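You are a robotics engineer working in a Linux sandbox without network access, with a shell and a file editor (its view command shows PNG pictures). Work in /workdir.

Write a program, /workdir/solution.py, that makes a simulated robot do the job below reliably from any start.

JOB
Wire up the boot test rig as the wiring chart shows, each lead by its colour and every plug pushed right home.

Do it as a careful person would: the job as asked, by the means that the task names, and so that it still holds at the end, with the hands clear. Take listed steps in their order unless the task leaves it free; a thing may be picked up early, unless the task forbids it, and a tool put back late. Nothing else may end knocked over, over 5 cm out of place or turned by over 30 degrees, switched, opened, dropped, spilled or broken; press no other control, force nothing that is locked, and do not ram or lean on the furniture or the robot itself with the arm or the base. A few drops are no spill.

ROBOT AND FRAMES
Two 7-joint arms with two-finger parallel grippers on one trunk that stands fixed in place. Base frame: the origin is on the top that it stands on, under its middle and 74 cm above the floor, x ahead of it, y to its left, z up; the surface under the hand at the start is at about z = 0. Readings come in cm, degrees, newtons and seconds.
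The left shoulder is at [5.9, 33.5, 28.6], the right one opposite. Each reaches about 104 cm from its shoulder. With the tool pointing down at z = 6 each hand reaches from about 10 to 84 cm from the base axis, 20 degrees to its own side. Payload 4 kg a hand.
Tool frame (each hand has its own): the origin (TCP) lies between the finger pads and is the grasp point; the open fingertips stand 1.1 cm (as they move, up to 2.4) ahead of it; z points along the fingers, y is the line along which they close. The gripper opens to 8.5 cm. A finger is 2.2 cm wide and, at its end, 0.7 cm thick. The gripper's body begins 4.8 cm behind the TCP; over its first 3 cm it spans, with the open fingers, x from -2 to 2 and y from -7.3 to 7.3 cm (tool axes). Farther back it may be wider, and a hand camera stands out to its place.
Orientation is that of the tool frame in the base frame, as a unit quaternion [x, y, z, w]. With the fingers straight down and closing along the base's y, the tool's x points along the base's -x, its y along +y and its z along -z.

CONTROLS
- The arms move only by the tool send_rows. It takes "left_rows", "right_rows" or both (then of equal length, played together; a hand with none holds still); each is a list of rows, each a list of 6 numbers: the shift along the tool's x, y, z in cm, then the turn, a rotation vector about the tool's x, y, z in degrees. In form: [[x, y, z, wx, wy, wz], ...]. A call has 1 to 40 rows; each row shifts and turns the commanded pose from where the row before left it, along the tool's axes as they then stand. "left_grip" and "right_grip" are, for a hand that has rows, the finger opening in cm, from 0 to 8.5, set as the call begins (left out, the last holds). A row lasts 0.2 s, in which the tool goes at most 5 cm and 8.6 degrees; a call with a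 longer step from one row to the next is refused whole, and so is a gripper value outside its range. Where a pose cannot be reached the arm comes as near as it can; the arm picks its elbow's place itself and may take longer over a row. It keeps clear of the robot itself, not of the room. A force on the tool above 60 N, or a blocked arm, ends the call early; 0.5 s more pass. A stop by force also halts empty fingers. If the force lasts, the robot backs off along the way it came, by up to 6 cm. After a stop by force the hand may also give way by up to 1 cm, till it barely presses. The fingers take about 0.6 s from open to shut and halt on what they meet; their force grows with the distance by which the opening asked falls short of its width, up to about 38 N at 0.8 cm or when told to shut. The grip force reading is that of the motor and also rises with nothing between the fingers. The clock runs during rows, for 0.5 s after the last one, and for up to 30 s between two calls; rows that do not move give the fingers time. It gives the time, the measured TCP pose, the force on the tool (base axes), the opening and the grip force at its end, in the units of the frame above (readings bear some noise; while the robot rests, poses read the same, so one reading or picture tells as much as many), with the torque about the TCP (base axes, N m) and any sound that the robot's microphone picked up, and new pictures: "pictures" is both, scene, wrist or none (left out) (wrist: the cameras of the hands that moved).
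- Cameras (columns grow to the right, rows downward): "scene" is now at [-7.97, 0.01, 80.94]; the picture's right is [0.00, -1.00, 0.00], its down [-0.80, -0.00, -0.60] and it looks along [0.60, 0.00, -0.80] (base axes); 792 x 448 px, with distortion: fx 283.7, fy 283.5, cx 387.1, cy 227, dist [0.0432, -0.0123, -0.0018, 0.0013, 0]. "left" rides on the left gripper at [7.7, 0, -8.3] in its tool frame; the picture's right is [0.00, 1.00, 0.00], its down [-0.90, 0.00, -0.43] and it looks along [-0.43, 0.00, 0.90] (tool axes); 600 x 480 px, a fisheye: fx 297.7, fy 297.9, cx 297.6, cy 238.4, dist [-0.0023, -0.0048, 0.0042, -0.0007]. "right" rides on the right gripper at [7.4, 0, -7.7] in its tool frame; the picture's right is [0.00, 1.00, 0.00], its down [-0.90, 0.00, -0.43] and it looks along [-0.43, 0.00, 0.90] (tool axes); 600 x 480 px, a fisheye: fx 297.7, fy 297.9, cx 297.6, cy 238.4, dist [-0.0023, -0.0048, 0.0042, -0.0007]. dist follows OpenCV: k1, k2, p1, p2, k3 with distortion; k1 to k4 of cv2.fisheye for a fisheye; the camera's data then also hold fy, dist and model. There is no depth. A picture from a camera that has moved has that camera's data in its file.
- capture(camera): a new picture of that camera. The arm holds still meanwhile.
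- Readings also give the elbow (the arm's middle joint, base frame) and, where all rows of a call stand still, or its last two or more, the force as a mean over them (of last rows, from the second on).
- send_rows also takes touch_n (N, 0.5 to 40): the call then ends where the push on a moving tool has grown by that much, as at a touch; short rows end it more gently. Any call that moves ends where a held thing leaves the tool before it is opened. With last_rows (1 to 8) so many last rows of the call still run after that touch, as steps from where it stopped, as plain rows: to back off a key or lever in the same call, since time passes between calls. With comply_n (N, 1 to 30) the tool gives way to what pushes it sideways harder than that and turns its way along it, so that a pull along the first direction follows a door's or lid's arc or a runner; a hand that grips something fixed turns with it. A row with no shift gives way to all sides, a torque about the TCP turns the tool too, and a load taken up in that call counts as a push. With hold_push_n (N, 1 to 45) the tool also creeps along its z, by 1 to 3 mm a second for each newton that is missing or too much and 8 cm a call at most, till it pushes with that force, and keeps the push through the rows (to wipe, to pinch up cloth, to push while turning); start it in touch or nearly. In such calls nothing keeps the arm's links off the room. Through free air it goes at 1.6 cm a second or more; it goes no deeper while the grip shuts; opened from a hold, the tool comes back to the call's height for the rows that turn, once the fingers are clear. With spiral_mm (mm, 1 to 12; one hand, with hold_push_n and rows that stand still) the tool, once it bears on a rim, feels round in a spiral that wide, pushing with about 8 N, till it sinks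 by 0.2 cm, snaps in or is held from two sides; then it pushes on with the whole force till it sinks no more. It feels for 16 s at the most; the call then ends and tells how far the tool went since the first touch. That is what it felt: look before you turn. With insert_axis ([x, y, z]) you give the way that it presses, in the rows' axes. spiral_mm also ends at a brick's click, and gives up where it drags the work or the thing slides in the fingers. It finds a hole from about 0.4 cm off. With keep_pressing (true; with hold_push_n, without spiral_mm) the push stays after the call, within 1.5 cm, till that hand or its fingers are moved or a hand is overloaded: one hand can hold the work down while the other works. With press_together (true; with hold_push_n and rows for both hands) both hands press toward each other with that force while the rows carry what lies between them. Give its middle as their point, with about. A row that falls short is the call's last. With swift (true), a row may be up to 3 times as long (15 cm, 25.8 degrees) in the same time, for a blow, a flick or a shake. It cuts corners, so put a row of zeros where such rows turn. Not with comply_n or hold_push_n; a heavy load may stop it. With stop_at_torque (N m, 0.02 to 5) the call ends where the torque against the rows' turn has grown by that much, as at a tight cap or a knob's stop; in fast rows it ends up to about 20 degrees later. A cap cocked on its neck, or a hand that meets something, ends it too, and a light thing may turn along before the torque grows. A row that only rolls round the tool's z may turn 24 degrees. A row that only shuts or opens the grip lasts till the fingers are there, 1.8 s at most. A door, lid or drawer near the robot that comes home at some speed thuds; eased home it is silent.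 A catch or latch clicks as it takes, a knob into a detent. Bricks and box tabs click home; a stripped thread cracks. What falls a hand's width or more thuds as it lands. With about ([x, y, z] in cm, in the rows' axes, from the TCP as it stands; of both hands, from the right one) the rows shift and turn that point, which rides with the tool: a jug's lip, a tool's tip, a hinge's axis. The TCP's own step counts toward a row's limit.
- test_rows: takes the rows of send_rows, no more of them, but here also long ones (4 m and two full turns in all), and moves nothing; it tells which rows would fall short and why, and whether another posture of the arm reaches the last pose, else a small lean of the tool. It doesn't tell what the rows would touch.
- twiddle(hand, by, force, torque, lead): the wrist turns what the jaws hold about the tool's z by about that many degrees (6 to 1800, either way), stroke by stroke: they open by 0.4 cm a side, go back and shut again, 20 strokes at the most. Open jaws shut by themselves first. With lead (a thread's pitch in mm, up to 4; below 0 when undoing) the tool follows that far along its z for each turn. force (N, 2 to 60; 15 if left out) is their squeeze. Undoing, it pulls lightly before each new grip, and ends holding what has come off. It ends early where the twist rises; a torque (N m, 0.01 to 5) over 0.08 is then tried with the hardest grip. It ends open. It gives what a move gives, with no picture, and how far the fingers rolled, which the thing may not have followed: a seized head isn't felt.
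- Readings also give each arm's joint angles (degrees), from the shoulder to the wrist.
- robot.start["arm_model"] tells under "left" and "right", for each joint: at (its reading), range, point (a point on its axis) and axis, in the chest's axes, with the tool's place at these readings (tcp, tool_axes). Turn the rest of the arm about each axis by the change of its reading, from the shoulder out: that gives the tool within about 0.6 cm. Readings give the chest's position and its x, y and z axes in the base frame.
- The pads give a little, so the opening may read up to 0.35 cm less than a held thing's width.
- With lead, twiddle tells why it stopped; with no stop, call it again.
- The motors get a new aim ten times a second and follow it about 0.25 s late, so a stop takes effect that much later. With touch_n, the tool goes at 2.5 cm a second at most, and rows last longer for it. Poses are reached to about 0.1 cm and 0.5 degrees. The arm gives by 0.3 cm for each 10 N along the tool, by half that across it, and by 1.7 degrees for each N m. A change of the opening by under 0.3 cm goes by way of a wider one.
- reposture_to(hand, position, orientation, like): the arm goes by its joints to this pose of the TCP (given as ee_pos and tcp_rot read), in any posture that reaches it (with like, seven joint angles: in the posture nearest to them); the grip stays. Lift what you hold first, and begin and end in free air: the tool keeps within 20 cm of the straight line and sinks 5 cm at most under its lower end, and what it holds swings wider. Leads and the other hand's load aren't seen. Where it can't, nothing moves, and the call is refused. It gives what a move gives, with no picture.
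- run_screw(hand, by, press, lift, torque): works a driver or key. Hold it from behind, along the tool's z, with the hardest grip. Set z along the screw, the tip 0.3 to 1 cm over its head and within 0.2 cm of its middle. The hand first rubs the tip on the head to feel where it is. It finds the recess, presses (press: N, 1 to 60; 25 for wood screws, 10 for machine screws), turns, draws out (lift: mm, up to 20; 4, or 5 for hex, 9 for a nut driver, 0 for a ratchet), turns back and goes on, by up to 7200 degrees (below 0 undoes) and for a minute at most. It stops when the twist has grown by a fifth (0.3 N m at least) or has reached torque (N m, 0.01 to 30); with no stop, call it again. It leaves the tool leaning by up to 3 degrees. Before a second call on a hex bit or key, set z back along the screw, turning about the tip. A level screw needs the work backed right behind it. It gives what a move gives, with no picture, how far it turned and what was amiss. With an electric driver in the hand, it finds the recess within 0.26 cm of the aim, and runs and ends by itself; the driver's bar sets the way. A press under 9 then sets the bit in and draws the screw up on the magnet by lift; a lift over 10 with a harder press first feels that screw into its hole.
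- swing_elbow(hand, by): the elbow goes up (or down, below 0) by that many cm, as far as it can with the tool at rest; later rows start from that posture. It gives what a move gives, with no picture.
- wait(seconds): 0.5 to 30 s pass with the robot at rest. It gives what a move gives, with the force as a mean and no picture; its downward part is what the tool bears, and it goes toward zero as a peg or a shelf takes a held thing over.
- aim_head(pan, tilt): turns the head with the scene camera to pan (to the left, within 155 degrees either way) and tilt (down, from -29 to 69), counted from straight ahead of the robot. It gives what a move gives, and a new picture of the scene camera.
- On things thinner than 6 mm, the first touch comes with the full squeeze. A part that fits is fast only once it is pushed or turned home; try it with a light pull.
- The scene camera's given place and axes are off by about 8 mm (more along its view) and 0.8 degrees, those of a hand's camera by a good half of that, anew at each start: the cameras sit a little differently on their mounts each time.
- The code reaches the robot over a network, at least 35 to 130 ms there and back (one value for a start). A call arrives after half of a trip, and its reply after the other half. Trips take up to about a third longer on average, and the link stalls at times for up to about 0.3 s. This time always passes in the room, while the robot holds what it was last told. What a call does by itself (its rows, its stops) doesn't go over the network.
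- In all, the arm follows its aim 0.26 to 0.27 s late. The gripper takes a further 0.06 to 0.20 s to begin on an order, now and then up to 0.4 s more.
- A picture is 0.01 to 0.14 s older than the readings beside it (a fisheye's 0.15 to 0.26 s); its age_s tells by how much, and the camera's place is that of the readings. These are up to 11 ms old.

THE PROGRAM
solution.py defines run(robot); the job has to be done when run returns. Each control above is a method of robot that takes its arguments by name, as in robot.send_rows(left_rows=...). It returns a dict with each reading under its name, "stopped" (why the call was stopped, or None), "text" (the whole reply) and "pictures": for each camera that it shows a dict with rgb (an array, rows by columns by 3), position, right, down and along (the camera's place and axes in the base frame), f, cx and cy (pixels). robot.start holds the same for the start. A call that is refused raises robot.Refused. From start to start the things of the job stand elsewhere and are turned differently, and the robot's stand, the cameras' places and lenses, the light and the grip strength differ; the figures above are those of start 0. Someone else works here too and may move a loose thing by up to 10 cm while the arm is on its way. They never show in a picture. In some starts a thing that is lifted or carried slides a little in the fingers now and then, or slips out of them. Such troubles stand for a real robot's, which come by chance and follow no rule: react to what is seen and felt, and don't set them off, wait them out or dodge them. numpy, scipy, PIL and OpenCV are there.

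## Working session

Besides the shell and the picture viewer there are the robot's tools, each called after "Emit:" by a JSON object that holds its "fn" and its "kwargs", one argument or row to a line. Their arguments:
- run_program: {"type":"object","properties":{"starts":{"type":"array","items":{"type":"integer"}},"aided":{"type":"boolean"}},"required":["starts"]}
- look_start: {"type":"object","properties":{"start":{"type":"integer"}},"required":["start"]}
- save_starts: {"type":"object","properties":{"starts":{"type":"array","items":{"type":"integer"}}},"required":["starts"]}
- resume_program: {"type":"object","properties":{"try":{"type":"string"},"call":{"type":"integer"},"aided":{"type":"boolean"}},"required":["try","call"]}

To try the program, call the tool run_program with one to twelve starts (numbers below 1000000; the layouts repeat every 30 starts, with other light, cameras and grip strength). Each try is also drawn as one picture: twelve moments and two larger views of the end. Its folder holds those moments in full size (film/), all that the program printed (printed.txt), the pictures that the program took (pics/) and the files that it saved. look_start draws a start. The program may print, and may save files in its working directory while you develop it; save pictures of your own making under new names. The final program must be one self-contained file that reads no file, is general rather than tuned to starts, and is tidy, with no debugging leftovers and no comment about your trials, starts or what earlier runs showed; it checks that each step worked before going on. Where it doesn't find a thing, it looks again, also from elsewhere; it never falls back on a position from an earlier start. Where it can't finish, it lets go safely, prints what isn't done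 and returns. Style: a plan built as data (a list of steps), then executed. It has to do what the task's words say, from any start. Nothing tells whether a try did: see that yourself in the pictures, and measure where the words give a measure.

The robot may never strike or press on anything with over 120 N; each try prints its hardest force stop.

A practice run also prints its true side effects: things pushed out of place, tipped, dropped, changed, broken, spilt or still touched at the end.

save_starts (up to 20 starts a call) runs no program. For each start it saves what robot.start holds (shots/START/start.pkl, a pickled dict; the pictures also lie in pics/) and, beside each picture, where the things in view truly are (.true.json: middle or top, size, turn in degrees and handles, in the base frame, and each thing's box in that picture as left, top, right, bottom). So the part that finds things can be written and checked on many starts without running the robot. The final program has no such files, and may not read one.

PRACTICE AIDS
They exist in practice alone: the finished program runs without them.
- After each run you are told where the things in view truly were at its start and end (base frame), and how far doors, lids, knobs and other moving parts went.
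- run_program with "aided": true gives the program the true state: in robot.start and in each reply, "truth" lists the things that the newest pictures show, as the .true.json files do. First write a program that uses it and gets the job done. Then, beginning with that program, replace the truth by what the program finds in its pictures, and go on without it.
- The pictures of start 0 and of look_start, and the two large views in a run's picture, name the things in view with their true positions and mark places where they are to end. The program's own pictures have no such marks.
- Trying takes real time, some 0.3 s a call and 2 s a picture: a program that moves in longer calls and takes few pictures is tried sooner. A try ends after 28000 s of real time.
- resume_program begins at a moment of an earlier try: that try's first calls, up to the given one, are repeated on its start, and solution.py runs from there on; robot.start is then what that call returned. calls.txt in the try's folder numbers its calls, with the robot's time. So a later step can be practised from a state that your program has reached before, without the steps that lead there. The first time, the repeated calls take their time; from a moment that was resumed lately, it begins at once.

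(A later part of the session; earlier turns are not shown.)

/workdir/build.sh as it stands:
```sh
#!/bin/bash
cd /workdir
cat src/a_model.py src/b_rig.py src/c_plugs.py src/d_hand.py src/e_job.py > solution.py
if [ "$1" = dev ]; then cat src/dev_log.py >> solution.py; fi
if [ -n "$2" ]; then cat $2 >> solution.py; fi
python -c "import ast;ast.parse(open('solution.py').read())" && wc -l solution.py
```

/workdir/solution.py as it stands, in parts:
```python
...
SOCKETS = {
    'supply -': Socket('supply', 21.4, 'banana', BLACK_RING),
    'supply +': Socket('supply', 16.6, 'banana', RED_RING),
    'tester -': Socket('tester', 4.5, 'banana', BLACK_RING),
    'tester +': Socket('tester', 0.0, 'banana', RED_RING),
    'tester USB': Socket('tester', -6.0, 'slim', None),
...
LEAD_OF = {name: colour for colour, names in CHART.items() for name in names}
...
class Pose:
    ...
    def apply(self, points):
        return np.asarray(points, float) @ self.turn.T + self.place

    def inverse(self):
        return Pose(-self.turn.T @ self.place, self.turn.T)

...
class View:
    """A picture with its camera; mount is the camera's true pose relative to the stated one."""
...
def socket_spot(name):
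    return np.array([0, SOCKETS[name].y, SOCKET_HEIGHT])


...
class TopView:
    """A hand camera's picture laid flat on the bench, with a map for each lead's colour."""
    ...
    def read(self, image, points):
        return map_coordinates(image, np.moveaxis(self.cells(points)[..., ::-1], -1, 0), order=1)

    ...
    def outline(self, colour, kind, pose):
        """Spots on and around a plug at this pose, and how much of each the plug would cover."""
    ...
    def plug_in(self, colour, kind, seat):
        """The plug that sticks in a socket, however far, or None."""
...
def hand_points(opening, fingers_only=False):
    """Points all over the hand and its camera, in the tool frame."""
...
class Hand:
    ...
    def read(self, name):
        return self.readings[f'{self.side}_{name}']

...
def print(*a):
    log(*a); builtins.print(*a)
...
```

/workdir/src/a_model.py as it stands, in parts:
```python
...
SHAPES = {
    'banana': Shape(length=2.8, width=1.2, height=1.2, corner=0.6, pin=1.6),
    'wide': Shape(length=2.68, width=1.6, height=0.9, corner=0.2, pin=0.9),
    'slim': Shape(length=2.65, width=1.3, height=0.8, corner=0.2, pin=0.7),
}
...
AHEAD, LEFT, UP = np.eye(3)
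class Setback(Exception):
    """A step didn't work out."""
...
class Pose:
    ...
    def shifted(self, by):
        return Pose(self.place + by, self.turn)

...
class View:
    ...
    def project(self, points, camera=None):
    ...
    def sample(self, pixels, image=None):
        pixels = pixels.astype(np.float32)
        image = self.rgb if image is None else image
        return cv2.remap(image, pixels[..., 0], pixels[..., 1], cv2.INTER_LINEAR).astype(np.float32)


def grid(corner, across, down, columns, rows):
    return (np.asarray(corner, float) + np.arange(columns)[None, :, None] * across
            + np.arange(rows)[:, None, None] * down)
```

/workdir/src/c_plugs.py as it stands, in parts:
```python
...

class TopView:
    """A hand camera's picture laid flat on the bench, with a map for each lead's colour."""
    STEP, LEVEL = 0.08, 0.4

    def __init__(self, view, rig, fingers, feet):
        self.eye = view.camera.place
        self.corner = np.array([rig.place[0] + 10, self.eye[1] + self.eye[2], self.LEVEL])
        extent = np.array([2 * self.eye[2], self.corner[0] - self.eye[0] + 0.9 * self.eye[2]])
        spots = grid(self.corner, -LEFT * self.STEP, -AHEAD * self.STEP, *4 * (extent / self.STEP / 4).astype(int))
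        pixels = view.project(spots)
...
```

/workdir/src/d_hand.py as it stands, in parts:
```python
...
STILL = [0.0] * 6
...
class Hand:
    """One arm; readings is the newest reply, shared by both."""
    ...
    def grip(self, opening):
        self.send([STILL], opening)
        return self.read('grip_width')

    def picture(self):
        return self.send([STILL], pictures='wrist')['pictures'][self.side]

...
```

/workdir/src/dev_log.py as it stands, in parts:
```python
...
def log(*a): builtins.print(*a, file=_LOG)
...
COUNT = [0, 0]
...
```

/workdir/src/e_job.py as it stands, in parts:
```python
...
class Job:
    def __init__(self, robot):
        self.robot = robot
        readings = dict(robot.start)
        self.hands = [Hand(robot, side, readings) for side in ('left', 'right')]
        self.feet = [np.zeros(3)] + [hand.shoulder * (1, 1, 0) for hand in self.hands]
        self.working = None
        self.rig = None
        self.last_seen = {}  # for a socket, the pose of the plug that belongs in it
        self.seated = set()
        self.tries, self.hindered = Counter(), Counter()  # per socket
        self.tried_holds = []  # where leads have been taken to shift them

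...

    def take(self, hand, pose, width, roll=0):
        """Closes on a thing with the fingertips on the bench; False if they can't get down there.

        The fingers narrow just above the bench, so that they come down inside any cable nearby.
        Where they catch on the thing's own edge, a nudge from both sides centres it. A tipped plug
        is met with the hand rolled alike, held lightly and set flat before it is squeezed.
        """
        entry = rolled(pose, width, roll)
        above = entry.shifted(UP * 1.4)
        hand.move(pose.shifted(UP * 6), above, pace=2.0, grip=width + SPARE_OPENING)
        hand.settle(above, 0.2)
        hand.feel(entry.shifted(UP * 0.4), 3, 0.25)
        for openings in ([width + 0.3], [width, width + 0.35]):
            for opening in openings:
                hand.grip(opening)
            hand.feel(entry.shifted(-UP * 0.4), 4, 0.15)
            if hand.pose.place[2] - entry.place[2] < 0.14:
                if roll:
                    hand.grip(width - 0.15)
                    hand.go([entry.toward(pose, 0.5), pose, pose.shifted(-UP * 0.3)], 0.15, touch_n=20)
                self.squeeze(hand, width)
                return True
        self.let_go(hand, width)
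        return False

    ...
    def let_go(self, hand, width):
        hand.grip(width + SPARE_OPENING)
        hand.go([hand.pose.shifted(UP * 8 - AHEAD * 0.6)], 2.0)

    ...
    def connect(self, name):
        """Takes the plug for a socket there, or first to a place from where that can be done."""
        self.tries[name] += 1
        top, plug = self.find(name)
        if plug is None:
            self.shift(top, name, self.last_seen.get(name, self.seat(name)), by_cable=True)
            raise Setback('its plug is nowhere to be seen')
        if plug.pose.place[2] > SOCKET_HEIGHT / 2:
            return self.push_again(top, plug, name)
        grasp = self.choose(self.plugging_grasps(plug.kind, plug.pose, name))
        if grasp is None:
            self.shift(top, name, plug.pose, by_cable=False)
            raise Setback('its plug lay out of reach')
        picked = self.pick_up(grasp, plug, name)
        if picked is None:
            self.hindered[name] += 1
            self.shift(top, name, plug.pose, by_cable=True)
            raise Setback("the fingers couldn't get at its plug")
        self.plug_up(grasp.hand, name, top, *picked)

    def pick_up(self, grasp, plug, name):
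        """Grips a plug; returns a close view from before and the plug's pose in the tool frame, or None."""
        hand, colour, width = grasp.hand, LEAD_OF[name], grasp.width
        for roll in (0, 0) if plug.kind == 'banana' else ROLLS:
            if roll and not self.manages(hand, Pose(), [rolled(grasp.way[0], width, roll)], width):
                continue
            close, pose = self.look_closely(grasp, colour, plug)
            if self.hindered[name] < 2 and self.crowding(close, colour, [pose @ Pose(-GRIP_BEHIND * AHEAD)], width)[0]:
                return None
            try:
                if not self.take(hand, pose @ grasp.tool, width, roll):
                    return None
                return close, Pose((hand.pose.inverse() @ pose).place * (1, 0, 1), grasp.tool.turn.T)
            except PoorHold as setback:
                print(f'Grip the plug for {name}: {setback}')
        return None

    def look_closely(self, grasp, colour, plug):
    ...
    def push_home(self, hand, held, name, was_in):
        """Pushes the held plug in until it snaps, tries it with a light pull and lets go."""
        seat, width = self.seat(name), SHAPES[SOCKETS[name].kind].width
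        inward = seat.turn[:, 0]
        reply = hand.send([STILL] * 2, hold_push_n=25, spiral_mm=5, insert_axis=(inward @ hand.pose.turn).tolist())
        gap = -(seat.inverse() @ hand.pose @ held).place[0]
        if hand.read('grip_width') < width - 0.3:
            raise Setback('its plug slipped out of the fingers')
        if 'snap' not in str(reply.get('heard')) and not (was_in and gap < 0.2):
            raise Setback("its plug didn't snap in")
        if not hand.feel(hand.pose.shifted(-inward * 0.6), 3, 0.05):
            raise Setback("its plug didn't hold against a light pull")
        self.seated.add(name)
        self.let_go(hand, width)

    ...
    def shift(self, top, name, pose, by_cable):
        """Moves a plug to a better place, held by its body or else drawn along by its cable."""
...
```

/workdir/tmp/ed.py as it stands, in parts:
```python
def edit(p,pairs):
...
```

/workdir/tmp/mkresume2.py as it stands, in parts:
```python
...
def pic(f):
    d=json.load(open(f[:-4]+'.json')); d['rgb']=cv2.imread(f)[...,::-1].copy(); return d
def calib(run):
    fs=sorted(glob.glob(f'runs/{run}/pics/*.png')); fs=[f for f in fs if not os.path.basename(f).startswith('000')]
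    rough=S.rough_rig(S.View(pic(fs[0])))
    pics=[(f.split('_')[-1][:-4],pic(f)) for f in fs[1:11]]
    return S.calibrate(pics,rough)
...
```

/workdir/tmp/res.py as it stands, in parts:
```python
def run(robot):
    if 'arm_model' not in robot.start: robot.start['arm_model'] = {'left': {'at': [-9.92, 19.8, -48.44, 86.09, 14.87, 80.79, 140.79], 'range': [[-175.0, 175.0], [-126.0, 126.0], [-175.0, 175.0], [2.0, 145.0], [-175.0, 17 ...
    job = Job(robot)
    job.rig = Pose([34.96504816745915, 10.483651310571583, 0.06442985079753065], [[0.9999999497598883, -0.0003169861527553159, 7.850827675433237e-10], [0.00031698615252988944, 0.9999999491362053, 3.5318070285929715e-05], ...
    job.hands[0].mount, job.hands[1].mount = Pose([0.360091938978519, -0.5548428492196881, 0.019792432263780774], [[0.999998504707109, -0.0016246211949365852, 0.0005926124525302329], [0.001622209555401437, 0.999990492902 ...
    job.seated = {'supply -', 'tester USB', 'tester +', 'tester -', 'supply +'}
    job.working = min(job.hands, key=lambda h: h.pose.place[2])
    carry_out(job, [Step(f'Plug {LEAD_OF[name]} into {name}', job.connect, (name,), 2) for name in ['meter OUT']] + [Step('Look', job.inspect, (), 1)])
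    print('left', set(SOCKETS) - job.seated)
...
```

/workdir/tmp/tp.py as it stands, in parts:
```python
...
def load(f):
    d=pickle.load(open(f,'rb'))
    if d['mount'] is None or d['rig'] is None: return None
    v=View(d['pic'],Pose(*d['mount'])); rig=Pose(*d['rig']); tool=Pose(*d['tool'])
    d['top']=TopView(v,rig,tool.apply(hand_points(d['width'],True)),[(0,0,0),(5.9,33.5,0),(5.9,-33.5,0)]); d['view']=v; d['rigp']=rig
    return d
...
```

```bash
cd /workdir && cp tmp/final_v2.py solution.py && ls runs | sed 's/_start.*//' | uniq -c | tail -12; nproc; cat > tmp/t30.py <<'E'
import sys,glob,os,pickle,numpy as np
sys.argv=sys.argv[:1]+['x']+sys.argv[1:]
sys.path.insert(0,'tmp')
from mkresume2 import *
from multiprocessing import Pool
def fine(top,colour,kind,seat):
    usable=top.usable(colour); out=[]
    for gap in np.arange(-0.3,0.62,0.04):
        best=-9
        for aside in (-0.15,-0.07,0,0.07,0.15):
            spots,cover=top.outline(colour,kind,seat@S.Pose((-gap,aside,0)))
            w=top.read(usable,spots)**2
            miss=np.sum(w*(top.read(top.maps[colour],spots)-cover)**2); seen=np.sum(w*cover**2)
            best=max(best,(seen-miss)/max(seen,0.25*np.sum(cover**2)))
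        out.append((best,gap))
    return max(out)
def one(run):
    try:
        rig,m,ag=calib(run)
    except Exception as e: return run,None
    fs=sorted(glob.glob(f'runs/{run}/pics/*.png'))[-3:]
    res=[]
    for f in fs:
        side=f.split('_')[-1][:-4]; v=S.View(pic(f),m[side])
        cam={'left':(7.7,0,-8.3),'right':(7.4,0,-7.7)}[side]
        R=np.array([[0,1,0],[-0.90,0,-0.43],[-0.43,0,0.90]]).T
        tool=v.stated@S.Pose(cam,S.Rotation.from_matrix(R).as_matrix()).inverse()
        if abs(tool.place[0]-rig.place[0]-3)>1.5: continue
        top=S.TopView(v,rig,tool.apply(S.hand_points(2.6,True)),[np.zeros(3)])
        for name,s in S.SOCKETS.items():
            seat=rig@S.Pose(S.socket_spot(name))
            if abs(seat.place[1]-top.eye[1])<12:
                p=top.plug_in(S.LEAD_OF[name],s.kind,seat)
                sc,g=fine(top,S.LEAD_OF[name],s.kind,seat)
                res.append((name,seat.place[1]-top.eye[1],p and -(seat.inverse()@p.pose).place[0],g,sc))
    return run,res
if __name__=='__main__':
    runs=[os.path.basename(r) for p in sys.argv[2:] for r in sorted(glob.glob(f'runs/{p}_*'))]
    out=dict(Pool(4).map(one,runs)); pickle.dump(out,open('tmp/gaps.pkl','wb'))
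    for name in S.SOCKETS:
        rows=[(r,)+x for r,res in out.items() if res for x in res if x[0]==name and x[3] is not None]
        g=np.array([x[4] for x in rows]); print(name,len(g),'mean %.3f sd %.3f min %.2f'%(g.mean(),g.std(),g.min()),'top',[(x[0][-3:],round(x[2]),round(x[3],2),round(x[4],2),round(x[5],2)) for x in sorted(rows,key=lambda x:-x[4])[:4]])
E
OMP_NUM_THREADS=1 timeout 550 python tmp/t30.py 039 037 036 035 2>&1 | sed 's/np.float[0-9]*//g'
```

```text
      6 029
     12 030
     12 031
      1 032
      1 033
      1 034
      1 035
      1 036
     10 037
      4 038
     12 039
      1 040
2
supply - 21 mean -0.108 sd 0.036 min -0.18 top [('195', 7, (-0.1), (-0.06), (0.92)), ('198', 7, (-0.1), (-0.06), (0.95)), ('149', 7, (-0.1), (-0.06), (0.95)), ('160', 7, (-0.0), (-0.06), (0.93))]
supply + 21 mean -0.087 sd 0.054 min -0.18 top [('195', 2, (0.1), (0.1), (0.96)), ('193', 2, (-0.1), (-0.06), (0.96)), ('197', 2, (-0.1), (-0.06), (0.96)), ('198', 2, (-0.1), (-0.06), (0.97))]
tester - 42 mean -0.112 sd 0.049 min -0.22 top [('191', 11, (-0.0), (-0.02), (0.85)), ('153', 12, (-0.0), (-0.02), (0.95)), ('160', 11, (-0.0), (-0.02), (0.96)), ('193', 12, (-0.1), (-0.06), (0.95))]
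tester + 21 mean -0.094 sd 0.048 min -0.14 top [('160', 6, (0.1), (0.06), (0.97)), ('191', 7, (-0.0), (-0.02), (0.96)), ('153', 7, (-0.0), (-0.02), (0.96)), ('165', 7, (-0.1), (-0.06), (0.95))]
tester USB 21 mean 0.022 sd 0.040 min -0.02 top [('191', 1, (0.1), (0.1), (0.98)), ('153', 1, (0.1), (0.1), (0.99)), ('193', 1, (-0.0), (0.06), (0.99)), ('196', 1, (0.1), (0.06), (0.98))]
meter OUT 42 mean -0.029 sd 0.046 min -0.10 top [('220', 12, (0.1), (0.1), (0.95)), ('191', -10, (0.1), (0.06), (0.97)), ('153', -10, (0.1), (0.06), (0.98)), ('193', -10, (-0.0), (0.02), (0.97))]
meter IN 21 mean -0.018 sd 0.052 min -0.14 top [('195', 5, (0.1), (0.06), (0.95)), ('220', 7, (0.1), (0.06), (0.94)), ('191', 5, (-0.0), (0.02), (0.96)), ('193', 7, (-0.0), (0.02), (0.94))]
charger 5V 21 mean -0.037 sd 0.050 min -0.14 top [('195', -7, (-0.0), (0.06), (0.95)), ('220', -5, (0.1), (0.06), (0.95)), ('280', -5, (-0.0), (0.02), (0.96)), ('152', -7, (-0.0), (0.02), (0.96))]
```

```bash
cd /workdir && python - <<'E'
import pickle,numpy as np
out=pickle.load(open('tmp/gaps.pkl','rb'))
off={'supply -':-.11,'supply +':-.1,'tester -':-.11,'tester +':-.1,'tester USB':.02,'meter OUT':-.03,'meter IN':-.02,'charger 5V':-.04}
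for r,res in out.items():
    if not res: continue
    d={}
    for x in res: d.setdefault(x[0],x[3]-off[x[0]])
    print(r,' '.join('%5.2f'%v for v in d.values()))
E
sed -n 128,170p runs/039_start195/calls.txt | tr '\n' ';'; grep -h -A1 "push_home" runs/038_*/log.txt | head -8 | cut -c1-200
```

```text
039_start191 -0.03 -0.04 -0.03  0.08  0.08  0.09  0.04  0.02
039_start192  0.01 -0.00 -0.07 -0.04 -0.04 -0.03 -0.04 -0.06
039_start193 -0.03  0.04 -0.03 -0.00  0.04  0.05  0.04  0.02
039_start194 -0.03 -0.04 -0.03 -0.04 -0.04 -0.07 -0.04 -0.02
039_start195  0.05  0.20 -0.03 -0.00 -0.00  0.01  0.08  0.10
039_start196  0.01 -0.00 -0.03 -0.00  0.04  0.05  0.04  0.02
039_start197  0.01  0.04  0.01 -0.00 -0.04  0.01 -0.04 -0.02
039_start198  0.05  0.04  0.01 -0.00 -0.00 -0.03 -0.08 -0.02
039_start206  0.01 -0.00  0.01 -0.00 -0.00  0.01 -0.00 -0.02
039_start220 -0.07 -0.08 -0.11 -0.04 -0.04  0.01  0.08  0.10
039_start250  0.01 -0.00 -0.11 -0.00 -0.04 -0.03 -0.00  0.02
039_start280  0.01 -0.04 -0.07 -0.04 -0.04  0.01  0.04  0.06
037_start148  0.01  0.04  0.05 -0.00 -0.04 -0.03 -0.04 -0.06
037_start149  0.05  0.04  0.01 -0.00  0.04  0.01 -0.00 -0.06
037_start150  0.01  0.04  0.01 -0.00 -0.00 -0.03 -0.12 -0.10
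037_start151 -0.03 -0.00 -0.07 -0.00 -0.00 -0.03 -0.04 -0.02
037_start152 -0.07 -0.00 -0.07 -0.04 -0.04 -0.03  0.04  0.06
037_start153  0.01 -0.04 -0.03  0.08  0.08  0.09  0.04  0.02
037_start160  0.05  0.04  0.05  0.16  0.04  0.05  0.04  0.02
037_start165  0.05  0.04  0.05  0.04  0.04  0.01  0.04  0.02
037_start176 -0.03 -0.00 -0.07 -0.04 -0.00  0.01 -0.04 -0.02
128 232.1 s send_rows;129 233.4 s send_rows;130 234.8 s send_rows;131 236.1 s send_rows;132 237.2 s send_rows;133 238.2 s send_rows;134 239.8 s send_rows;135 240.8 s send_rows;136 241.6 s send_rows;137 241.6 s test_rows;138 243.8 s send_rows;139 244.6 s send_rows;140 245.2 s test_rows;141 247.6 s send_rows;142 248.4 s send_rows;143 250.2 s send_rows;144 251.6 s send_rows;145 252.6 s send_rows;146 254.3 s send_rows;147 255.4 s send_rows;148 264.4 s send_rows;149 269.5 s send_rows;150 271.0 s send_rows;151 272.5 s send_rows;152 274.1 s send_rows;153 274.1 s test_rows;154 275.9 s send_rows;155 276.6 s send_rows;156 276.9 s test_rows;157 279.7 s send_rows;158 280.4 s send_rows;159 282.4 s send_rows;160 283.8 s send_rows;161 284.8 s send_rows;162 286.3 s send_rows;163 287.4 s send_rows;164 295.3 s send_rows;165 296.1 s send_rows;166 300.9 s send_rows;167 302.7 s send_rows;168 304.2 s send_rows;169 305.8 s send_rows;170 307.8 s send_rows;   > push_home tester - was_in=False 
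      .  121.1 r n2 [33.66 15.05  6.82] yaw 0 w 1.17 F [-0.8  0.1 -0.7] q [ 42  54 -32  75  26  62 103] STOP stopped in row 2 (right hand): it sank and bears again, or is held fro HEARD snap TEXT time
--
   > push_home supply - was_in=False 
      .  212.5 r n2 [33.24 31.97  6.86] yaw -0 w 1.17 F [-2.  -1.1 -0.3] q [ 62  75 -28  22  25  88 108] STOP stopped in row 2 (right hand): it sank and bears again, or is held fro HEARD snap TEXT tim
--
   > push_home supply + was_in=False 
      .  304.4 r n2 [33.49 27.17  6.93] yaw 0 w 1.2 F [-1.   0.6 -0.3] q [ 56  66 -34  46  34  76  99] STOP stopped in row 2 (right hand): it sank and bears again, or is held fro HEARD snap TEXT time:
```

```bash
cd /workdir && python tmp/mkresume2.py 039_start195 "supply -,tester -" "supply +" 1 && cat >> tmp/res.py <<'E'
def show(hand, tag):
    p = hand.send([STILL], pictures='wrist')
    for t in p.get('truth') or []:
        if t['name'] == 'black lead' or 'red ban' in t['name']: log('   TRUTH', tag, t)
_move = Hand.move
def move(self, *poses, pace=4.0, **options):
    if options.get('touch_n') == 10:
        show(self, 'held')
        for pose in poses:
            _move(self, pose, pace=pace, **options); show(self, 'way')
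    else: _move(self, *poses, pace=pace, **options)
Hand.move = move
_ph = Job.push_home
def ph(self, hand, held, name, was_in):
    _send0 = hand.send
    def send(rows, grip=None, **o):
        r = _send0(rows, grip, **o)
        if 'spiral_mm' in o: log('   GAP', -(self.seat(name).inverse() @ hand.pose @ held).place[0], r['stopped'], {k: v for k, v in r.items() if k not in ('pictures', 'text', 'truth') and not k.startswith(('left', 'right'))}); show(hand, 'in')
        return r
    hand.send = send
    try: _ph(self, hand, held, name, was_in)
    finally: del hand.send
Job.push_home = ph
_c = Job.connect
def c(self, name):
    self.tries[name] = 1; self.hindered[name] = 1
    self.last_seen[name] = Pose((33.0, -3.6, 0.6))
    _c(self, name)
Job.connect = c
E
./build.sh dev tmp/res.py; ls runs/037_start160/pics/*.png | tail -3
```

```text
[ 4.00159981e+01 -9.49514923e+00  3.49919843e-02] -0.017698873302319357 {'left': 25, 'right': 18}
1304 solution.py
runs/037_start160/pics/661_left.png
runs/037_start160/pics/664_left.png
runs/037_start160/pics/670_right.png
```

Emit:
{"fn": "resume_program", "kwargs": {
  "try": "039_start195",
  "call": 135,
  "aided": true
}}

```text
start 195: the program ran to its end; ended at 302 s after 40 calls; force stops 0; side effects: none; picture: runs/041_start195/film.png
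truly, at the start (base frame, cm): black lead middle [29.3, 22.3, 0.2]; black banana plug middle [39.0, 27.7, 0.6], turned -85.0 degrees; black banana plug middle [39.8, 18.7, 0.6], turned -85.0 degrees; red lead middle [21.1, -2.7, 0.2]; red banana plug middle [32.2, -4.2, 0.6], turned -122.0 degrees; red banana plug middle [27.4, -11.9, 0.6], turned -122.0 degrees; blue lead middle [24.8, -20.5, 0.2]; blue slim usb plug middle [35.3, -18.3, 0.4], turned -103.0 degrees; blue wide usb plug middle [33.4, -27.1, 0.5], turned -103.0 degrees; white lead middle [19.4, -35.8, 0.2]; white slim usb plug middle [29.9, -37.5, 0.4], turned -125.0 degrees; white wide usb plug middle [24.9, -45.0, 0.5], turned -125.0 degrees
truly, at the end (base frame, cm): black lead middle [32.1, 4.6, 7.0]; black banana plug middle [39.0, 11.9, 5.0], turned -90.0 degrees; black banana plug middle [39.0, -5.0, 5.0], turned -91.0 degrees; red lead middle [23.2, 1.2, 0.2]; red banana plug middle [35.2, 5.1, 0.6], turned -93.0 degrees; red banana plug middle [27.6, -11.8, 0.6], turned -151.0 degrees; blue lead middle [24.8, -20.5, 0.2]; blue slim usb plug middle [35.3, -18.3, 0.4], turned -103.0 degrees; blue wide usb plug middle [33.4, -27.1, 0.5], turned -103.0 degrees; white lead middle [19.4, -35.8, 0.2]; white slim usb plug middle [29.9, -37.5, 0.4], turned -125.0 degrees; white wide usb plug middle [24.9, -45.0, 0.5], turned -125.0 degrees
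Plug red into supply +: its plug didn't snap in
left {'charger 5V', 'meter IN', 'tester USB', 'tester +', 'supply +', 'meter OUT'}
```

```bash
cd /workdir && cp tmp/final_v2.py solution.py; cut -c1-330 runs/041_start195/log.txt | head -48; ls runs/041_start195/pics/*.png | sed 's/.*\///' | tr '\n' ' '
```

```text
   > connect supply + 
   > overview 2.6114266296445208 
      .  243.1 l n8 [39.1   2.64 16.87] yaw -0 w 2.57 F [-0.1  0.5  0.4] q [ 12  45 -41  81  13  77 128]
      .  243.8 l n1 [39.06  2.63 16.89] yaw -0 w 2.57 F [ 0.4 -0.1 -0.3] q [ 12  45 -41  81  13  77 128] SNAP 1
   > loose_plugs red 
     plug tester + banana [ 28.35 -12.38   0.6 ] -32 score 0.96 true banana err [0.06 0.1  0.  ] -0.3 tilt 90
     plug supply + banana [33.04 -4.77  0.6 ] -35 score 0.95 true banana err [0.1  0.05 0.  ] -0.6 tilt 90
   > plug_in red banana 
     in socket red None
      .  246.7 l n9 [31.29 -3.61 11.78] yaw -34 w 2.14 F [0.  0.8 0.2] q [ 30  34 -40 109  38  43 122]
      .  247.5 l n1 [31.33 -3.64 11.88] yaw -34 w 2.14 F [ 0.5 -0.4  0. ] q [ 30  34 -40 109  38  43 122] SNAP 2
   > take 1.2 
      .  249.3 l n5 [31.19 -3.44  3.63] yaw -32 w 2.14 F [-0.6 -0.5  0.4] q [ 38  42 -29 114  49  31 109]
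      .  250.1 l n1 [31.08 -3.39  3.72] yaw -32 w 2.14 F [-0.8 -0.7 -0.2] q [ 38  41 -29 114  49  30 109]
      .  251.5 l n4 [31.07 -3.57  3.03] yaw -32 w 2.14 F [ 0.4 -0.1 -0.2] q [ 39  42 -28 114  50  29 108]
      .  252.5 l n1 [31.09 -3.52  2.95] yaw -32 w 1.49 F [ 0.4 -0.3  0.8] q [ 39  42 -28 114  50  30 108]
      .  254.3 l n6 [31.13 -3.52  2.54] yaw -32 w 1.49 F [ 0.5 -0.4  0.7] q [ 39  43 -27 114  51  28 108] STOP stopped in row 6 (left hand): the force on the tool changed by as much
      .  255.5 l n1 [31.13 -3.52  2.54] yaw -32 w 1.2 F [ 0.8  1.  -0.2] q [ 39  43 -27 114  51  28 108]
     took True aim [31.11 -3.46  2.49]
      .  256.3 l n1 [31.13 -3.52  2.54] yaw -32 w 1.2 F [ 0.2  0.  -0.2] q [ 39  43 -27 114  51  28 108] SNAP 3
   TRUTH held {'name': 'black lead', 'centre': [29.8, 3.3, 2.5], 'corners': [[36.6, -5.0, 5.0], [36.6, 11.9, 5.0], [26.9, 8.1, 1.2], [26.9, -1.4, 1.0]], 'top_z': 5.0}
   TRUTH held {'name': 'red banana plug', 'centre': [32.2, -4.2, 0.6], 'size': [1.2, 1.2, 5.2], 'yaw': -122.0, 'tilt': 90, 'foot_top_z': [0.0, 1.3]}
   TRUTH held {'name': 'red banana plug', 'centre': [27.4, -11.9, 0.6], 'size': [1.2, 1.2, 5.2], 'yaw': -122.0, 'tilt': 90, 'foot_top_z': [0.0, 1.2]}
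      .  257.8 l n2 [29.05 -2.24  2.84] yaw -32 w 1.2 F [-0.3 -0.5  0.7] q [ 40  41 -27 118  52  26 104]
      .  258.6 l n1 [29.06 -2.24  2.79] yaw -32 w 1.2 F [-0.2  0.   0.5] q [ 40  41 -27 118  52  26 104] SNAP 4
   TRUTH way {'name': 'black lead', 'centre': [29.7, 3.4, 2.6], 'corners': [[36.6, -5.0, 5.0], [36.6, 11.9, 5.0], [26.8, 8.2, 1.3], [26.8, -1.2, 1.4]], 'top_z': 5.0}
   TRUTH way {'name': 'red banana plug', 'centre': [30.1, -2.9, 0.8], 'size': [1.2, 1.2, 5.2], 'yaw': -122.0, 'tilt': 90, 'foot_top_z': [0.2, 1.5]}
   TRUTH way {'name': 'red banana plug', 'centre': [27.4, -11.9, 0.6], 'size': [1.2, 1.2, 5.2], 'yaw': -122.0, 'tilt': 90, 'foot_top_z': [0.0, 1.2]}
      .  260.6 l n2 [28.96 -2.26  6.1 ] yaw -32 w 1.2 F [0.6 1.1 0.1] q [ 37  37 -32 117  48  31 108]
      .  261.4 l n1 [28.97 -2.27  6.1 ] yaw -32 w 1.2 F [ 0.   0.1 -0.8] q [ 37  37 -32 117  48  31 108] SNAP 5
   TRUTH way {'name': 'black lead', 'centre': [29.4, 3.5, 4.3], 'corners': [[36.6, -5.0, 5.0], [36.6, 11.9, 5.0], [25.8, 7.9, 3.2], [25.9, -0.7, 4.8]], 'top_z': 5.0}
   TRUTH way {'name': 'red banana plug', 'centre': [30.0, -2.9, 4.1], 'size': [1.2, 1.2, 5.2], 'yaw': -122.0, 'tilt': 90, 'foot_top_z': [3.5, 4.8]}
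   TRUTH way {'name': 'red banana plug', 'centre': [27.4, -11.9, 0.6], 'size': [1.2, 1.2, 5.2], 'yaw': -122.0, 'tilt': 90, 'foot_top_z': [0.0, 1.3]}
      .  263.3 l n2 [29.15 -2.18  9.53] yaw -32 w 1.2 F [ 0.6 -0.1  0.6] q [ 33  34 -37 115  42  37 114]
      .  264.1 l n1 [29.13 -2.19  9.48] yaw -32 w 1.2 F [ 0.1  0.6 -0.1] q [ 33  34 -37 115  42  37 114] SNAP 6
   TRUTH way {'name': 'black lead', 'centre': [30.1, 3.3, 6.9], 'corners': [[36.6, -5.0, 5.0], [36.6, 11.9, 5.0], [26.5, 7.6, 6.2], [27.7, -0.7, 9.9]], 'top_z': 9.9}
   TRUTH way {'name': 'red banana plug', 'centre': [30.2, -2.8, 7.5], 'size': [1.2, 1.2, 5.2], 'yaw': -122.0, 'tilt': 90, 'foot_top_z': [6.9, 8.2]}
   TRUTH way {'name': 'red banana plug', 'centre': [27.3, -12.1, 0.6], 'size': [1.2, 1.2, 5.2], 'yaw': -122.0, 'tilt': 90, 'foot_top_z': [-0.2, 1.4]}
      .  267.0 l n3 [32.31  2.37  9.52] yaw -16 w 1.2 F [-0.7  0.6  0.1] q [ 30  31 -32 118  40  35 105]
      .  267.8 l n1 [32.31  2.34  9.52] yaw -16 w 1.2 F [ 0.7 -0.6 -0.5] q [ 30  31 -32 118  40  35 105] SNAP 7
   TRUTH way {'name': 'black lead', 'centre': [32.2, 4.4, 6.4], 'corners': [[36.6, -5.0, 5.0], [36.6, 11.9, 5.0], [27.6, 8.3, 5.4], [34.9, -4.7, 4.9]], 'top_z': 9.4}
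   TRUTH way {'name': 'red banana plug', 'centre': [33.5, 2.0, 7.6], 'size': [1.2, 1.2, 5.2], 'yaw': -106.0, 'tilt': 91, 'foot_top_z': [6.9, 8.2]}
   TRUTH way {'name': 'red banana plug', 'centre': [27.3, -12.1, 0.6], 'size': [1.2, 1.2, 5.2], 'yaw': -125.0, 'tilt': 90, 'foot_top_z': [-0.2, 1.4]}
      .  270.7 l n3 [35.49  7.06  9.37] yaw 0 w 1.2 F [ 0.4 -0.4  0.5] q [ 25  30 -28 119  37  34 100]
      .  271.4 l n1 [35.47  7.05  9.36] yaw 0 w 1.2 F [ 0.   0.7 -0.5] q [ 25  30 -28 119  37  34 100] SNAP 8
   TRUTH way {'name': 'black lead', 'centre': [35.9, 4.9, 6.2], 'corners': [[36.6, -5.0, 5.0], [36.6, 11.9, 5.0], [32.1, 9.9, 5.2], [34.9, -4.7, 4.9]], 'top_z': 9.3}
   TRUTH way {'name': 'red banana plug', 'centre': [36.7, 7.1, 7.4], 'size': [1.2, 1.2, 5.2], 'yaw': -90.0, 'tilt': 90, 'foot_top_z': [6.8, 8.0]}
   TRUTH way {'name': 'red banana plug', 'centre': [27.3, -12.0, 0.6], 'size': [1.2, 1.2, 5.2], 'yaw': -141.0, 'tilt': 90, 'foot_top_z': [-0.2, 1.4]}
167_left.png 170_left.png 178_left.png 180_left.png 182_left.png 184_left.png 187_left.png 189_left.png 191_left.png 196_left.png 208_left.png 
```

```bash
cd /workdir && python - <<'E'
import cv2,numpy as np,glob
ims=[]
for n in '170 178 180 182 184 187 189 191 196 208'.split():
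    f=glob.glob(f'runs/041_start195/pics/{n}_*.png')[0]
    im=cv2.imread(f)[120:440,150:450][::-1,::-1].copy(); im=np.clip(im*1.3,0,255).astype(np.uint8)
    cv2.putText(im,n,(3,14),0,0.5,(0,255,255),1); ims.append(im)
cv2.imwrite('tmp/s041.png',np.vstack([np.hstack(ims[:5]),np.hstack(ims[5:])]))
E
grep -E "GAP|TRUTH in|HEARD" runs/041_start195/log.txt | cut -c1-500
```

```text
   GAP 0.30141053566358855 stopped in row 2 (left hand): it sank and bears again, or is held from two sides; the commanded pose is now the measured one {'stopped': 'stopped in row 2 (left hand): it sank and bears again, or is held from two sides; the commanded pose is now the measured one', 'time': 283.6, 'the left tool went since the first touch': [0.78, -0.02, 0.19], 'chest position': [0.01, -0.01, 28.58], 'chest axes': [[1.0, 0.0, 0.0], [0.0, 1.0, 0.0], [0.0, 0.0, 1.0]], 'head pan, tilt': [-0
   TRUTH in {'name': 'black lead', 'centre': [36.7, 4.7, 5.3], 'corners': [[36.6, -5.0, 5.0], [36.6, 11.9, 5.0], [33.6, 10.7, 5.2], [34.9, -4.7, 4.9]], 'top_z': 8.5}
   TRUTH in {'name': 'red banana plug', 'centre': [38.8, 7.1, 5.1], 'size': [1.2, 1.2, 5.2], 'yaw': -90.0, 'tilt': 87, 'foot_top_z': [4.3, 5.9]}
   TRUTH in {'name': 'red banana plug', 'centre': [27.4, -12.0, 0.6], 'size': [1.2, 1.2, 5.2], 'yaw': -145.0, 'tilt': 90, 'foot_top_z': [-0.1, 1.3]}
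```

View /workdir/tmp/s041.png

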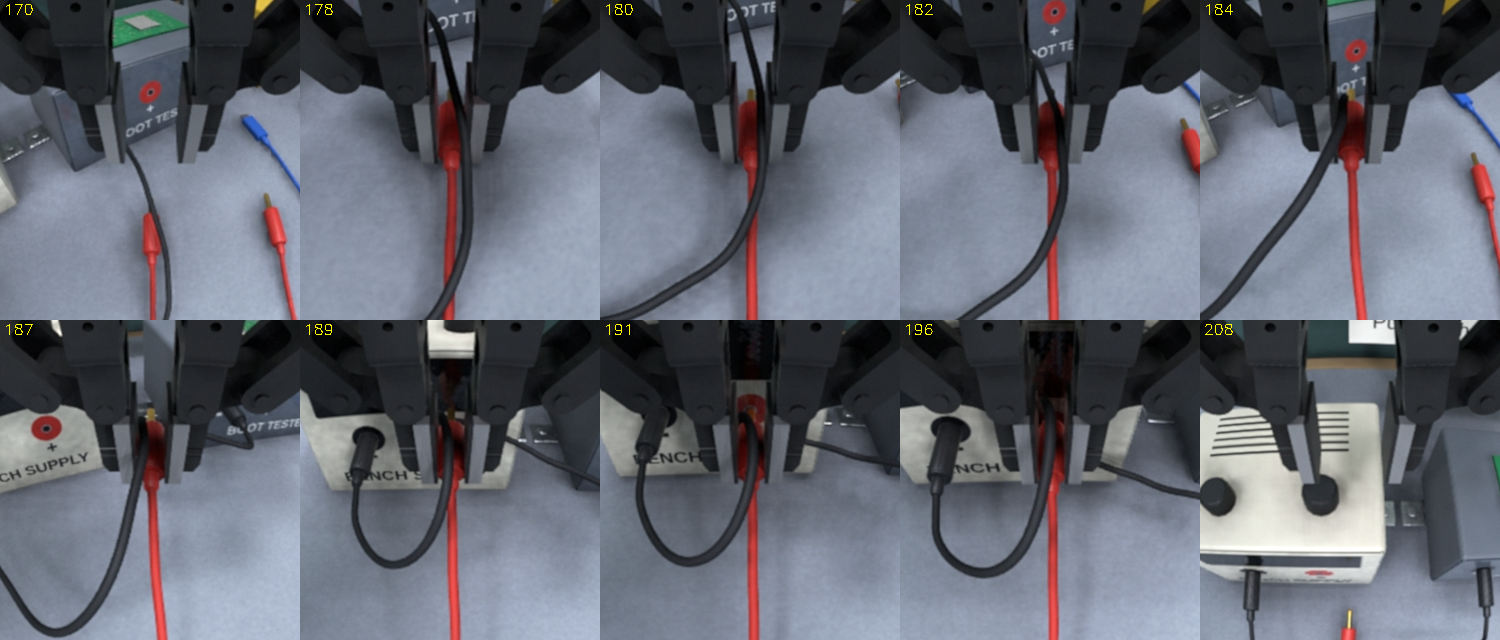

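```bash
cd /workdir && cp -r src src_bak_v3 && cat tmp/ed.py && python - <<'E'
import sys; sys.path.insert(0,'tmp')
from ed import edit
edit('src/c_plugs.py',[('''class TopView:
''','''def covered_share(view, colour, kind, pose):
    """How much of the top of a plug at this pose shows in another hue than its own."""
    shape = SHAPES[kind]
    half = shape.width / 2 - 0.15
    spots = grid((-0.6, half, shape.height / 2 - shape.corner / 3), -LEFT * half / 7, -AHEAD * 0.1, 15, 19)
    r, g, b = np.moveaxis(view.sample(view.project(pose.apply(spots))) + 4, -1, 0)
    hued = {'red': r > 1.6 * g, 'blue': b > 1.6 * r}
    return float(np.mean(~hued[colour] if colour in hued else hued['red'] | hued['blue']))


class TopView:
''')])
edit('src/e_job.py',[
('''        self.tries, self.hindered = Counter(), Counter()  # per socket
''','''        self.tries, self.hindered, self.pushes = Counter(), Counter(), Counter()  # per socket
'''),
('''    def take(self, hand, pose, width, roll=0):
''','''    def take(self, hand, pose, width, roll=0, flatten=False):
'''),
('''        is met with the hand rolled alike, held lightly and set flat before it is squeezed.
''','''        is met with the hand rolled alike, held lightly and set flat before it is squeezed. To flatten
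        one whose tail may stand off the bench, that light hold is taken higher up.
'''),
('''                if roll:
                    hand.grip(width - 0.15)
''','''                if flatten:
                    hand.move(hand.pose.shifted(UP * 0.55))
                if roll or flatten:
                    hand.grip(width - 0.15)
'''),
('''                if not self.take(hand, pose @ grasp.tool, width, roll):
                    return None
                return close, Pose((hand.pose.inverse() @ pose).place * (1, 0, 1), grasp.tool.turn.T)
            except PoorHold as setback:
                print(f'Grip the plug for {name}: {setback}')
        return None
''','''                if not self.take(hand, pose @ grasp.tool, width, roll, flatten=self.pushes[name] % 2):
                    return None
            except PoorHold as setback:
                print(f'Grip the plug for {name}: {setback}')
                continue
            held = Pose((hand.pose.inverse() @ pose).place * (1, 0, 1), grasp.tool.turn.T)
            if self.hindered[name] < 4 and self.straddles(hand, held, name):
                self.let_go(hand, width)
                return None
            return close, held
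        return None

    def straddles(self, hand, held, name):
        """Whether another lead runs between the fingers, over the plug that they hold."""
        view = View(hand.picture(), hand.mount)
        return covered_share(view, LEAD_OF[name], SOCKETS[name].kind, hand.pose @ held) > 0.2
'''),
('''            self.shift(top, name, plug.pose, by_cable=True)
            raise Setback("the fingers couldn't get at its plug")
''','''            self.shift(top, name, plug.pose, by_cable=self.hindered[name] != 3)
            raise Setback("the fingers couldn't get at its plug")
'''),
('''        inward = seat.turn[:, 0]
''','''        inward = seat.turn[:, 0]
        self.pushes[name] += 1
'''),
])
E
cat >> src/dev_log.py <<'E'
_cs = covered_share
def covered_share(view, colour, kind, pose):
    out = _cs(view, colour, kind, pose)
    log(f'     COVERED {colour} {kind} {out:.3f} snap {COUNT[0]}')
    pickle.dump((colour, kind, pose.place, pose.turn), open(f'held_{COUNT[0]:03d}.pkl', 'wb'))
    return out
_push = Job.push_home
def push_home(self, hand, held, name, was_in):
    plain = hand.send
    def send(rows, grip=None, **o):
        r = plain(rows, grip, **o)
        if 'spiral_mm' in o: log(f'     GAP {name} | {-(self.seat(name).inverse() @ hand.pose @ held).place[0]:.3f} | {r.get("heard")} | {[v for k, v in r.items() if "since the first" in k]}')
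        return r
    hand.send = send
    try: _push(self, hand, held, name, was_in)
    finally: del hand.send
Job.push_home = push_home
E
python tmp/mkresume2.py 039_start280 "supply -,supply +,tester -,tester +,tester USB" "meter OUT" 4; cat >> tmp/res.py <<'E'
_ph = Job.push_home
def ph(self, hand, held, name, was_in):
    p = hand.send([STILL], pictures='wrist')
    for t in p.get('truth') or []:
        if 'blue wide' in t['name']: log('   TRUTH', t)
    _ph(self, hand, held, name, was_in)
Job.push_home = ph
E
./build.sh dev tmp/res.py
```

```text
def edit(p,pairs):
    s=open(p).read()
    for a,b in pairs:
        if isinstance(a,tuple):
            i=s.index(a[0]); j=s.index(a[1],i); s=s[:i]+b+s[j:]
        else:
            assert s.count(a)==1,(s.count(a),a); s=s.replace(a,b)
    open(p,'w').write(s)
[34.96504817 10.48365131  0.06442985] 0.018161969008205946 {'left': 22, 'right': 22}
1323 solution.py
```

Emit:
{"fn": "resume_program", "kwargs": {
  "try": "039_start280",
  "call": 222,
  "aided": true
}}

```text
start 280: the program ran to its end; ended at 485 s after 26 calls; force stops 0; side effects: none; picture: runs/042_start280/film.png
truly, at the start (base frame, cm): black lead middle [21.1, 36.8, 0.2]; black banana plug middle [31.7, 40.2, 0.6], turned -96.0 degrees; black banana plug middle [30.7, 31.3, 0.6], turned -96.0 degrees; red lead middle [15.0, 12.6, 0.3]; red banana plug middle [23.1, 20.6, 0.6], turned -69.0 degrees; red banana plug middle [26.0, 12.2, 0.6], turned -68.0 degrees; blue lead middle [17.0, 4.4, 0.3]; blue slim usb plug middle [27.8, 5.2, 0.4], turned -108.0 degrees; blue wide usb plug middle [24.6, -3.2, 0.5], turned -112.0 degrees; white lead middle [16.0, -16.5, 0.2]; white slim usb plug middle [26.6, -18.3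, 0.4], turned -125.0 degrees; white wide usb plug middle [21.5, -25.8, 0.5], turned -125.0 degrees
truly, at the end (base frame, cm): black lead middle [24.8, 23.3, 2.5]; black banana plug middle [34.0, 31.9, 5.0], turned -90.0 degrees; black banana plug middle [34.0, 15.0, 5.0], turned -90.0 degrees; red lead middle [24.7, 18.8, 2.5]; red banana plug middle [34.0, 27.1, 5.0], turned -90.0 degrees; red banana plug middle [34.0, 10.5, 5.0], turned -90.0 degrees; blue lead middle [24.6, -0.9, 2.5]; blue slim usb plug middle [33.5, 4.5, 5.1], turned -90.0 degrees; blue wide usb plug middle [33.5, -6.7, 5.1], turned -89.0 degrees; white lead middle [16.0, -16.5, 0.2]; white slim usb plug middle [26.6, -18.3, 0.4], turned -125.0 degrees; white wide usb plug middle [21.5, -25.8, 0.5], turned -125.0 degrees
left {'charger 5V', 'meter IN'}
```

```bash
cd /workdir && cp tmp/final_v2.py solution.py; cut -c1-230 runs/042_start280/log.txt | head -32
```

```text
   > connect meter OUT 
   > overview -6.616171229306099 
      .  443.8 r n5 [33.91 -6.59 17.05] yaw 0 w 2.56 F [ 0.2 -0.6 -0.3] q [ 14  35 -32  95   4  70 135]
      .  444.7 r n1 [33.93 -6.6  17.04] yaw 0 w 2.56 F [ 0.7 -0.5 -0.2] q [ 14  35 -32  95   4  70 135] SNAP 1
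   > loose_plugs blue 
     plug meter OUT wide [27.85 -3.47  0.45] -7 score 0.99 true wide err [ 0.03 -0.05 -0.35] -2.0 tilt 73
      .  447.1 r n7 [25.75 -3.25 11.54] yaw -7 w 2.56 F [-0.9 -0.3 -0.5] q [ 48  23 -19 122  26  36  86]
      .  447.9 r n1 [25.75 -3.25 11.53] yaw -7 w 2.56 F [-0.8  0.6  0.1] q [ 48  23 -19 122  26  36  86] SNAP 2
   > take 1.6 
      .  449.7 r n5 [25.89 -3.28  3.86] yaw -5 w 2.56 F [-0.3 -0.8 -0.9] q [ 55  34 -10 126  37  22  77]
      .  451.1 r n4 [25.87 -3.21  2.81] yaw -5 w 2.56 F [-0.8  0.6  0.2] q [ 56  35  -8 127  39  19  76]
      .  452.4 r n1 [25.87 -3.21  2.81] yaw -5 w 1.87 F [ 0.  -0.9 -0.2] q [ 56  35  -8 127  39  19  76]
      .  453.8 r n5 [25.89 -3.24  2.55] yaw -4 w 1.87 F [-0.3 -0.2  1.9] q [ 56  35  -8 127  39  19  76] STOP stopped in row 4 (right hand): the force on the tool changed by as muc
      .  455.0 r n1 [25.89 -3.23  2.56] yaw -4 w 1.59 F [0.4 0.4 0.1] q [ 56  35  -8 127  39  19  76]
     took True aim [25.88 -3.27  2.49]
      .  455.9 r n1 [25.89 -3.23  2.56] yaw -4 w 1.59 F [ 0.1 -0.3  1.5] q [ 56  35  -8 127  39  19  76] SNAP 3
     COVERED blue wide 0.000 snap 3
      .  462.9 r n10 [31.55 -6.68  7.13] yaw -0 w 1.59 F [-0.7 -0.4 -0.1] q [ 38  29 -18 125  35  27  95]
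      .  463.7 r n1 [31.56 -6.7   7.16] yaw -0 w 1.59 F [-0.4 -0.5  0. ] q [ 38  29 -18 125  35  27  95] SNAP 4
   TRUTH {'name': 'blue wide usb plug', 'centre': [32.2, -6.7, 5.3], 'size': [1.6, 0.9, 4.5], 'yaw': -90.0, 'tilt': 80, 'foot_top_z': [4.5, 6.2]}
   > push_home meter OUT False 
      .  469.3 r n2 [33.19 -6.66  7.4 ] yaw -0 w 1.59 F [-1.1 -0.6 -0.2] q [ 26  32 -26 119  28  32 108] STOP stopped in row 2 (right hand): it sank and bears again, or is held fro HEARD snap TEXT time: 469.3 | left_ee_pos: [50.04
     GAP meter OUT | -0.128 | snap | [[0.8, -0.01, 0.14]]
      .  471.2 r n13 [33.17 -6.66  7.4 ] yaw -0 w 1.59 F [-0.1  0.  -0.5] q [ 26  32 -26 119  29  32 108] STOP stopped in row 6 (right hand): the force on the tool changed by as muc
      .  472.2 r n1 [33.17 -6.64  7.4 ] yaw -0 w 2.57 F [-0.6 -0.5 -1.4] q [ 26  32 -26 119  29  32 108]
      .  473.8 r n5 [32.6  -6.65 15.41] yaw -0 w 2.57 F [ 0.8 -0.4 -0.6] q [ 19  23 -34 114  20  46 115]
   > inspect 
   > overview 24.883826812437803 
   > park right
      .  475.8 r n7 [42.05 -6.51 39.93] yaw 0 w 2.97 F [0.1 0.8 0.2] q [ 12  20 -38  69  13  92 133]
      .  480.4 l n10 [37.91 24.99 17.02] yaw 5 w 2.59 F [ 0.2 -0.5  0.7] q [ -6  19 -23 115   7  53 154]
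      .  481.2 l n1 [37.93 25.02 17.04] yaw 5 w 2.59 F [-0.4 -0.2 -0.9] q [ -6  18 -23 115   7  53 154] SNAP 5
```

```bash
cd /workdir && sed -i "s/    job.working = min/    job.pushes['meter OUT'] = 1\n    job.working = min/" tmp/res.py && ./build.sh dev tmp/res.py
```

```text
1324 solution.py
```

Emit:
{"fn": "resume_program", "kwargs": {
  "try": "039_start280",
  "call": 222,
  "aided": true
}}

```text
start 280: the program ran to its end; ended at 488 s after 30 calls; force stops 0; side effects: none; picture: runs/043_start280/film.png
truly, at the start (base frame, cm): black lead middle [21.1, 36.8, 0.2]; black banana plug middle [31.7, 40.2, 0.6], turned -96.0 degrees; black banana plug middle [30.7, 31.3, 0.6], turned -96.0 degrees; red lead middle [15.0, 12.6, 0.3]; red banana plug middle [23.1, 20.6, 0.6], turned -69.0 degrees; red banana plug middle [26.0, 12.2, 0.6], turned -68.0 degrees; blue lead middle [17.0, 4.4, 0.3]; blue slim usb plug middle [27.8, 5.2, 0.4], turned -108.0 degrees; blue wide usb plug middle [24.6, -3.2, 0.5], turned -112.0 degrees; white lead middle [16.0, -16.5, 0.2]; white slim usb plug middle [26.6, -18.3, 0.4], turned -125.0 degrees; white wide usb plug middle [21.5, -25.8, 0.5], turned -125.0 degrees
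truly, at the end (base frame, cm): black lead middle [24.8, 23.3, 2.5]; black banana plug middle [34.0, 31.9, 5.0], turned -90.0 degrees; black banana plug middle [34.0, 15.0, 5.0], turned -90.0 degrees; red lead middle [24.7, 18.8, 2.5]; red banana plug middle [34.0, 27.1, 5.0], turned -90.0 degrees; red banana plug middle [34.0, 10.5, 5.0], turned -90.0 degrees; blue lead middle [24.5, -0.9, 2.7]; blue slim usb plug middle [33.5, 4.5, 5.1], turned -91.0 degrees; blue wide usb plug middle [33.6, -6.6, 5.1], turned -90.0 degrees; white lead middle [16.0, -16.5, 0.2]; white slim usb plug middle [26.6, -18.3, 0.4], turned -125.0 degrees; white wide usb plug middle [21.5, -25.8, 0.5], turned -125.0 degrees
left {'charger 5V', 'meter IN'}
```

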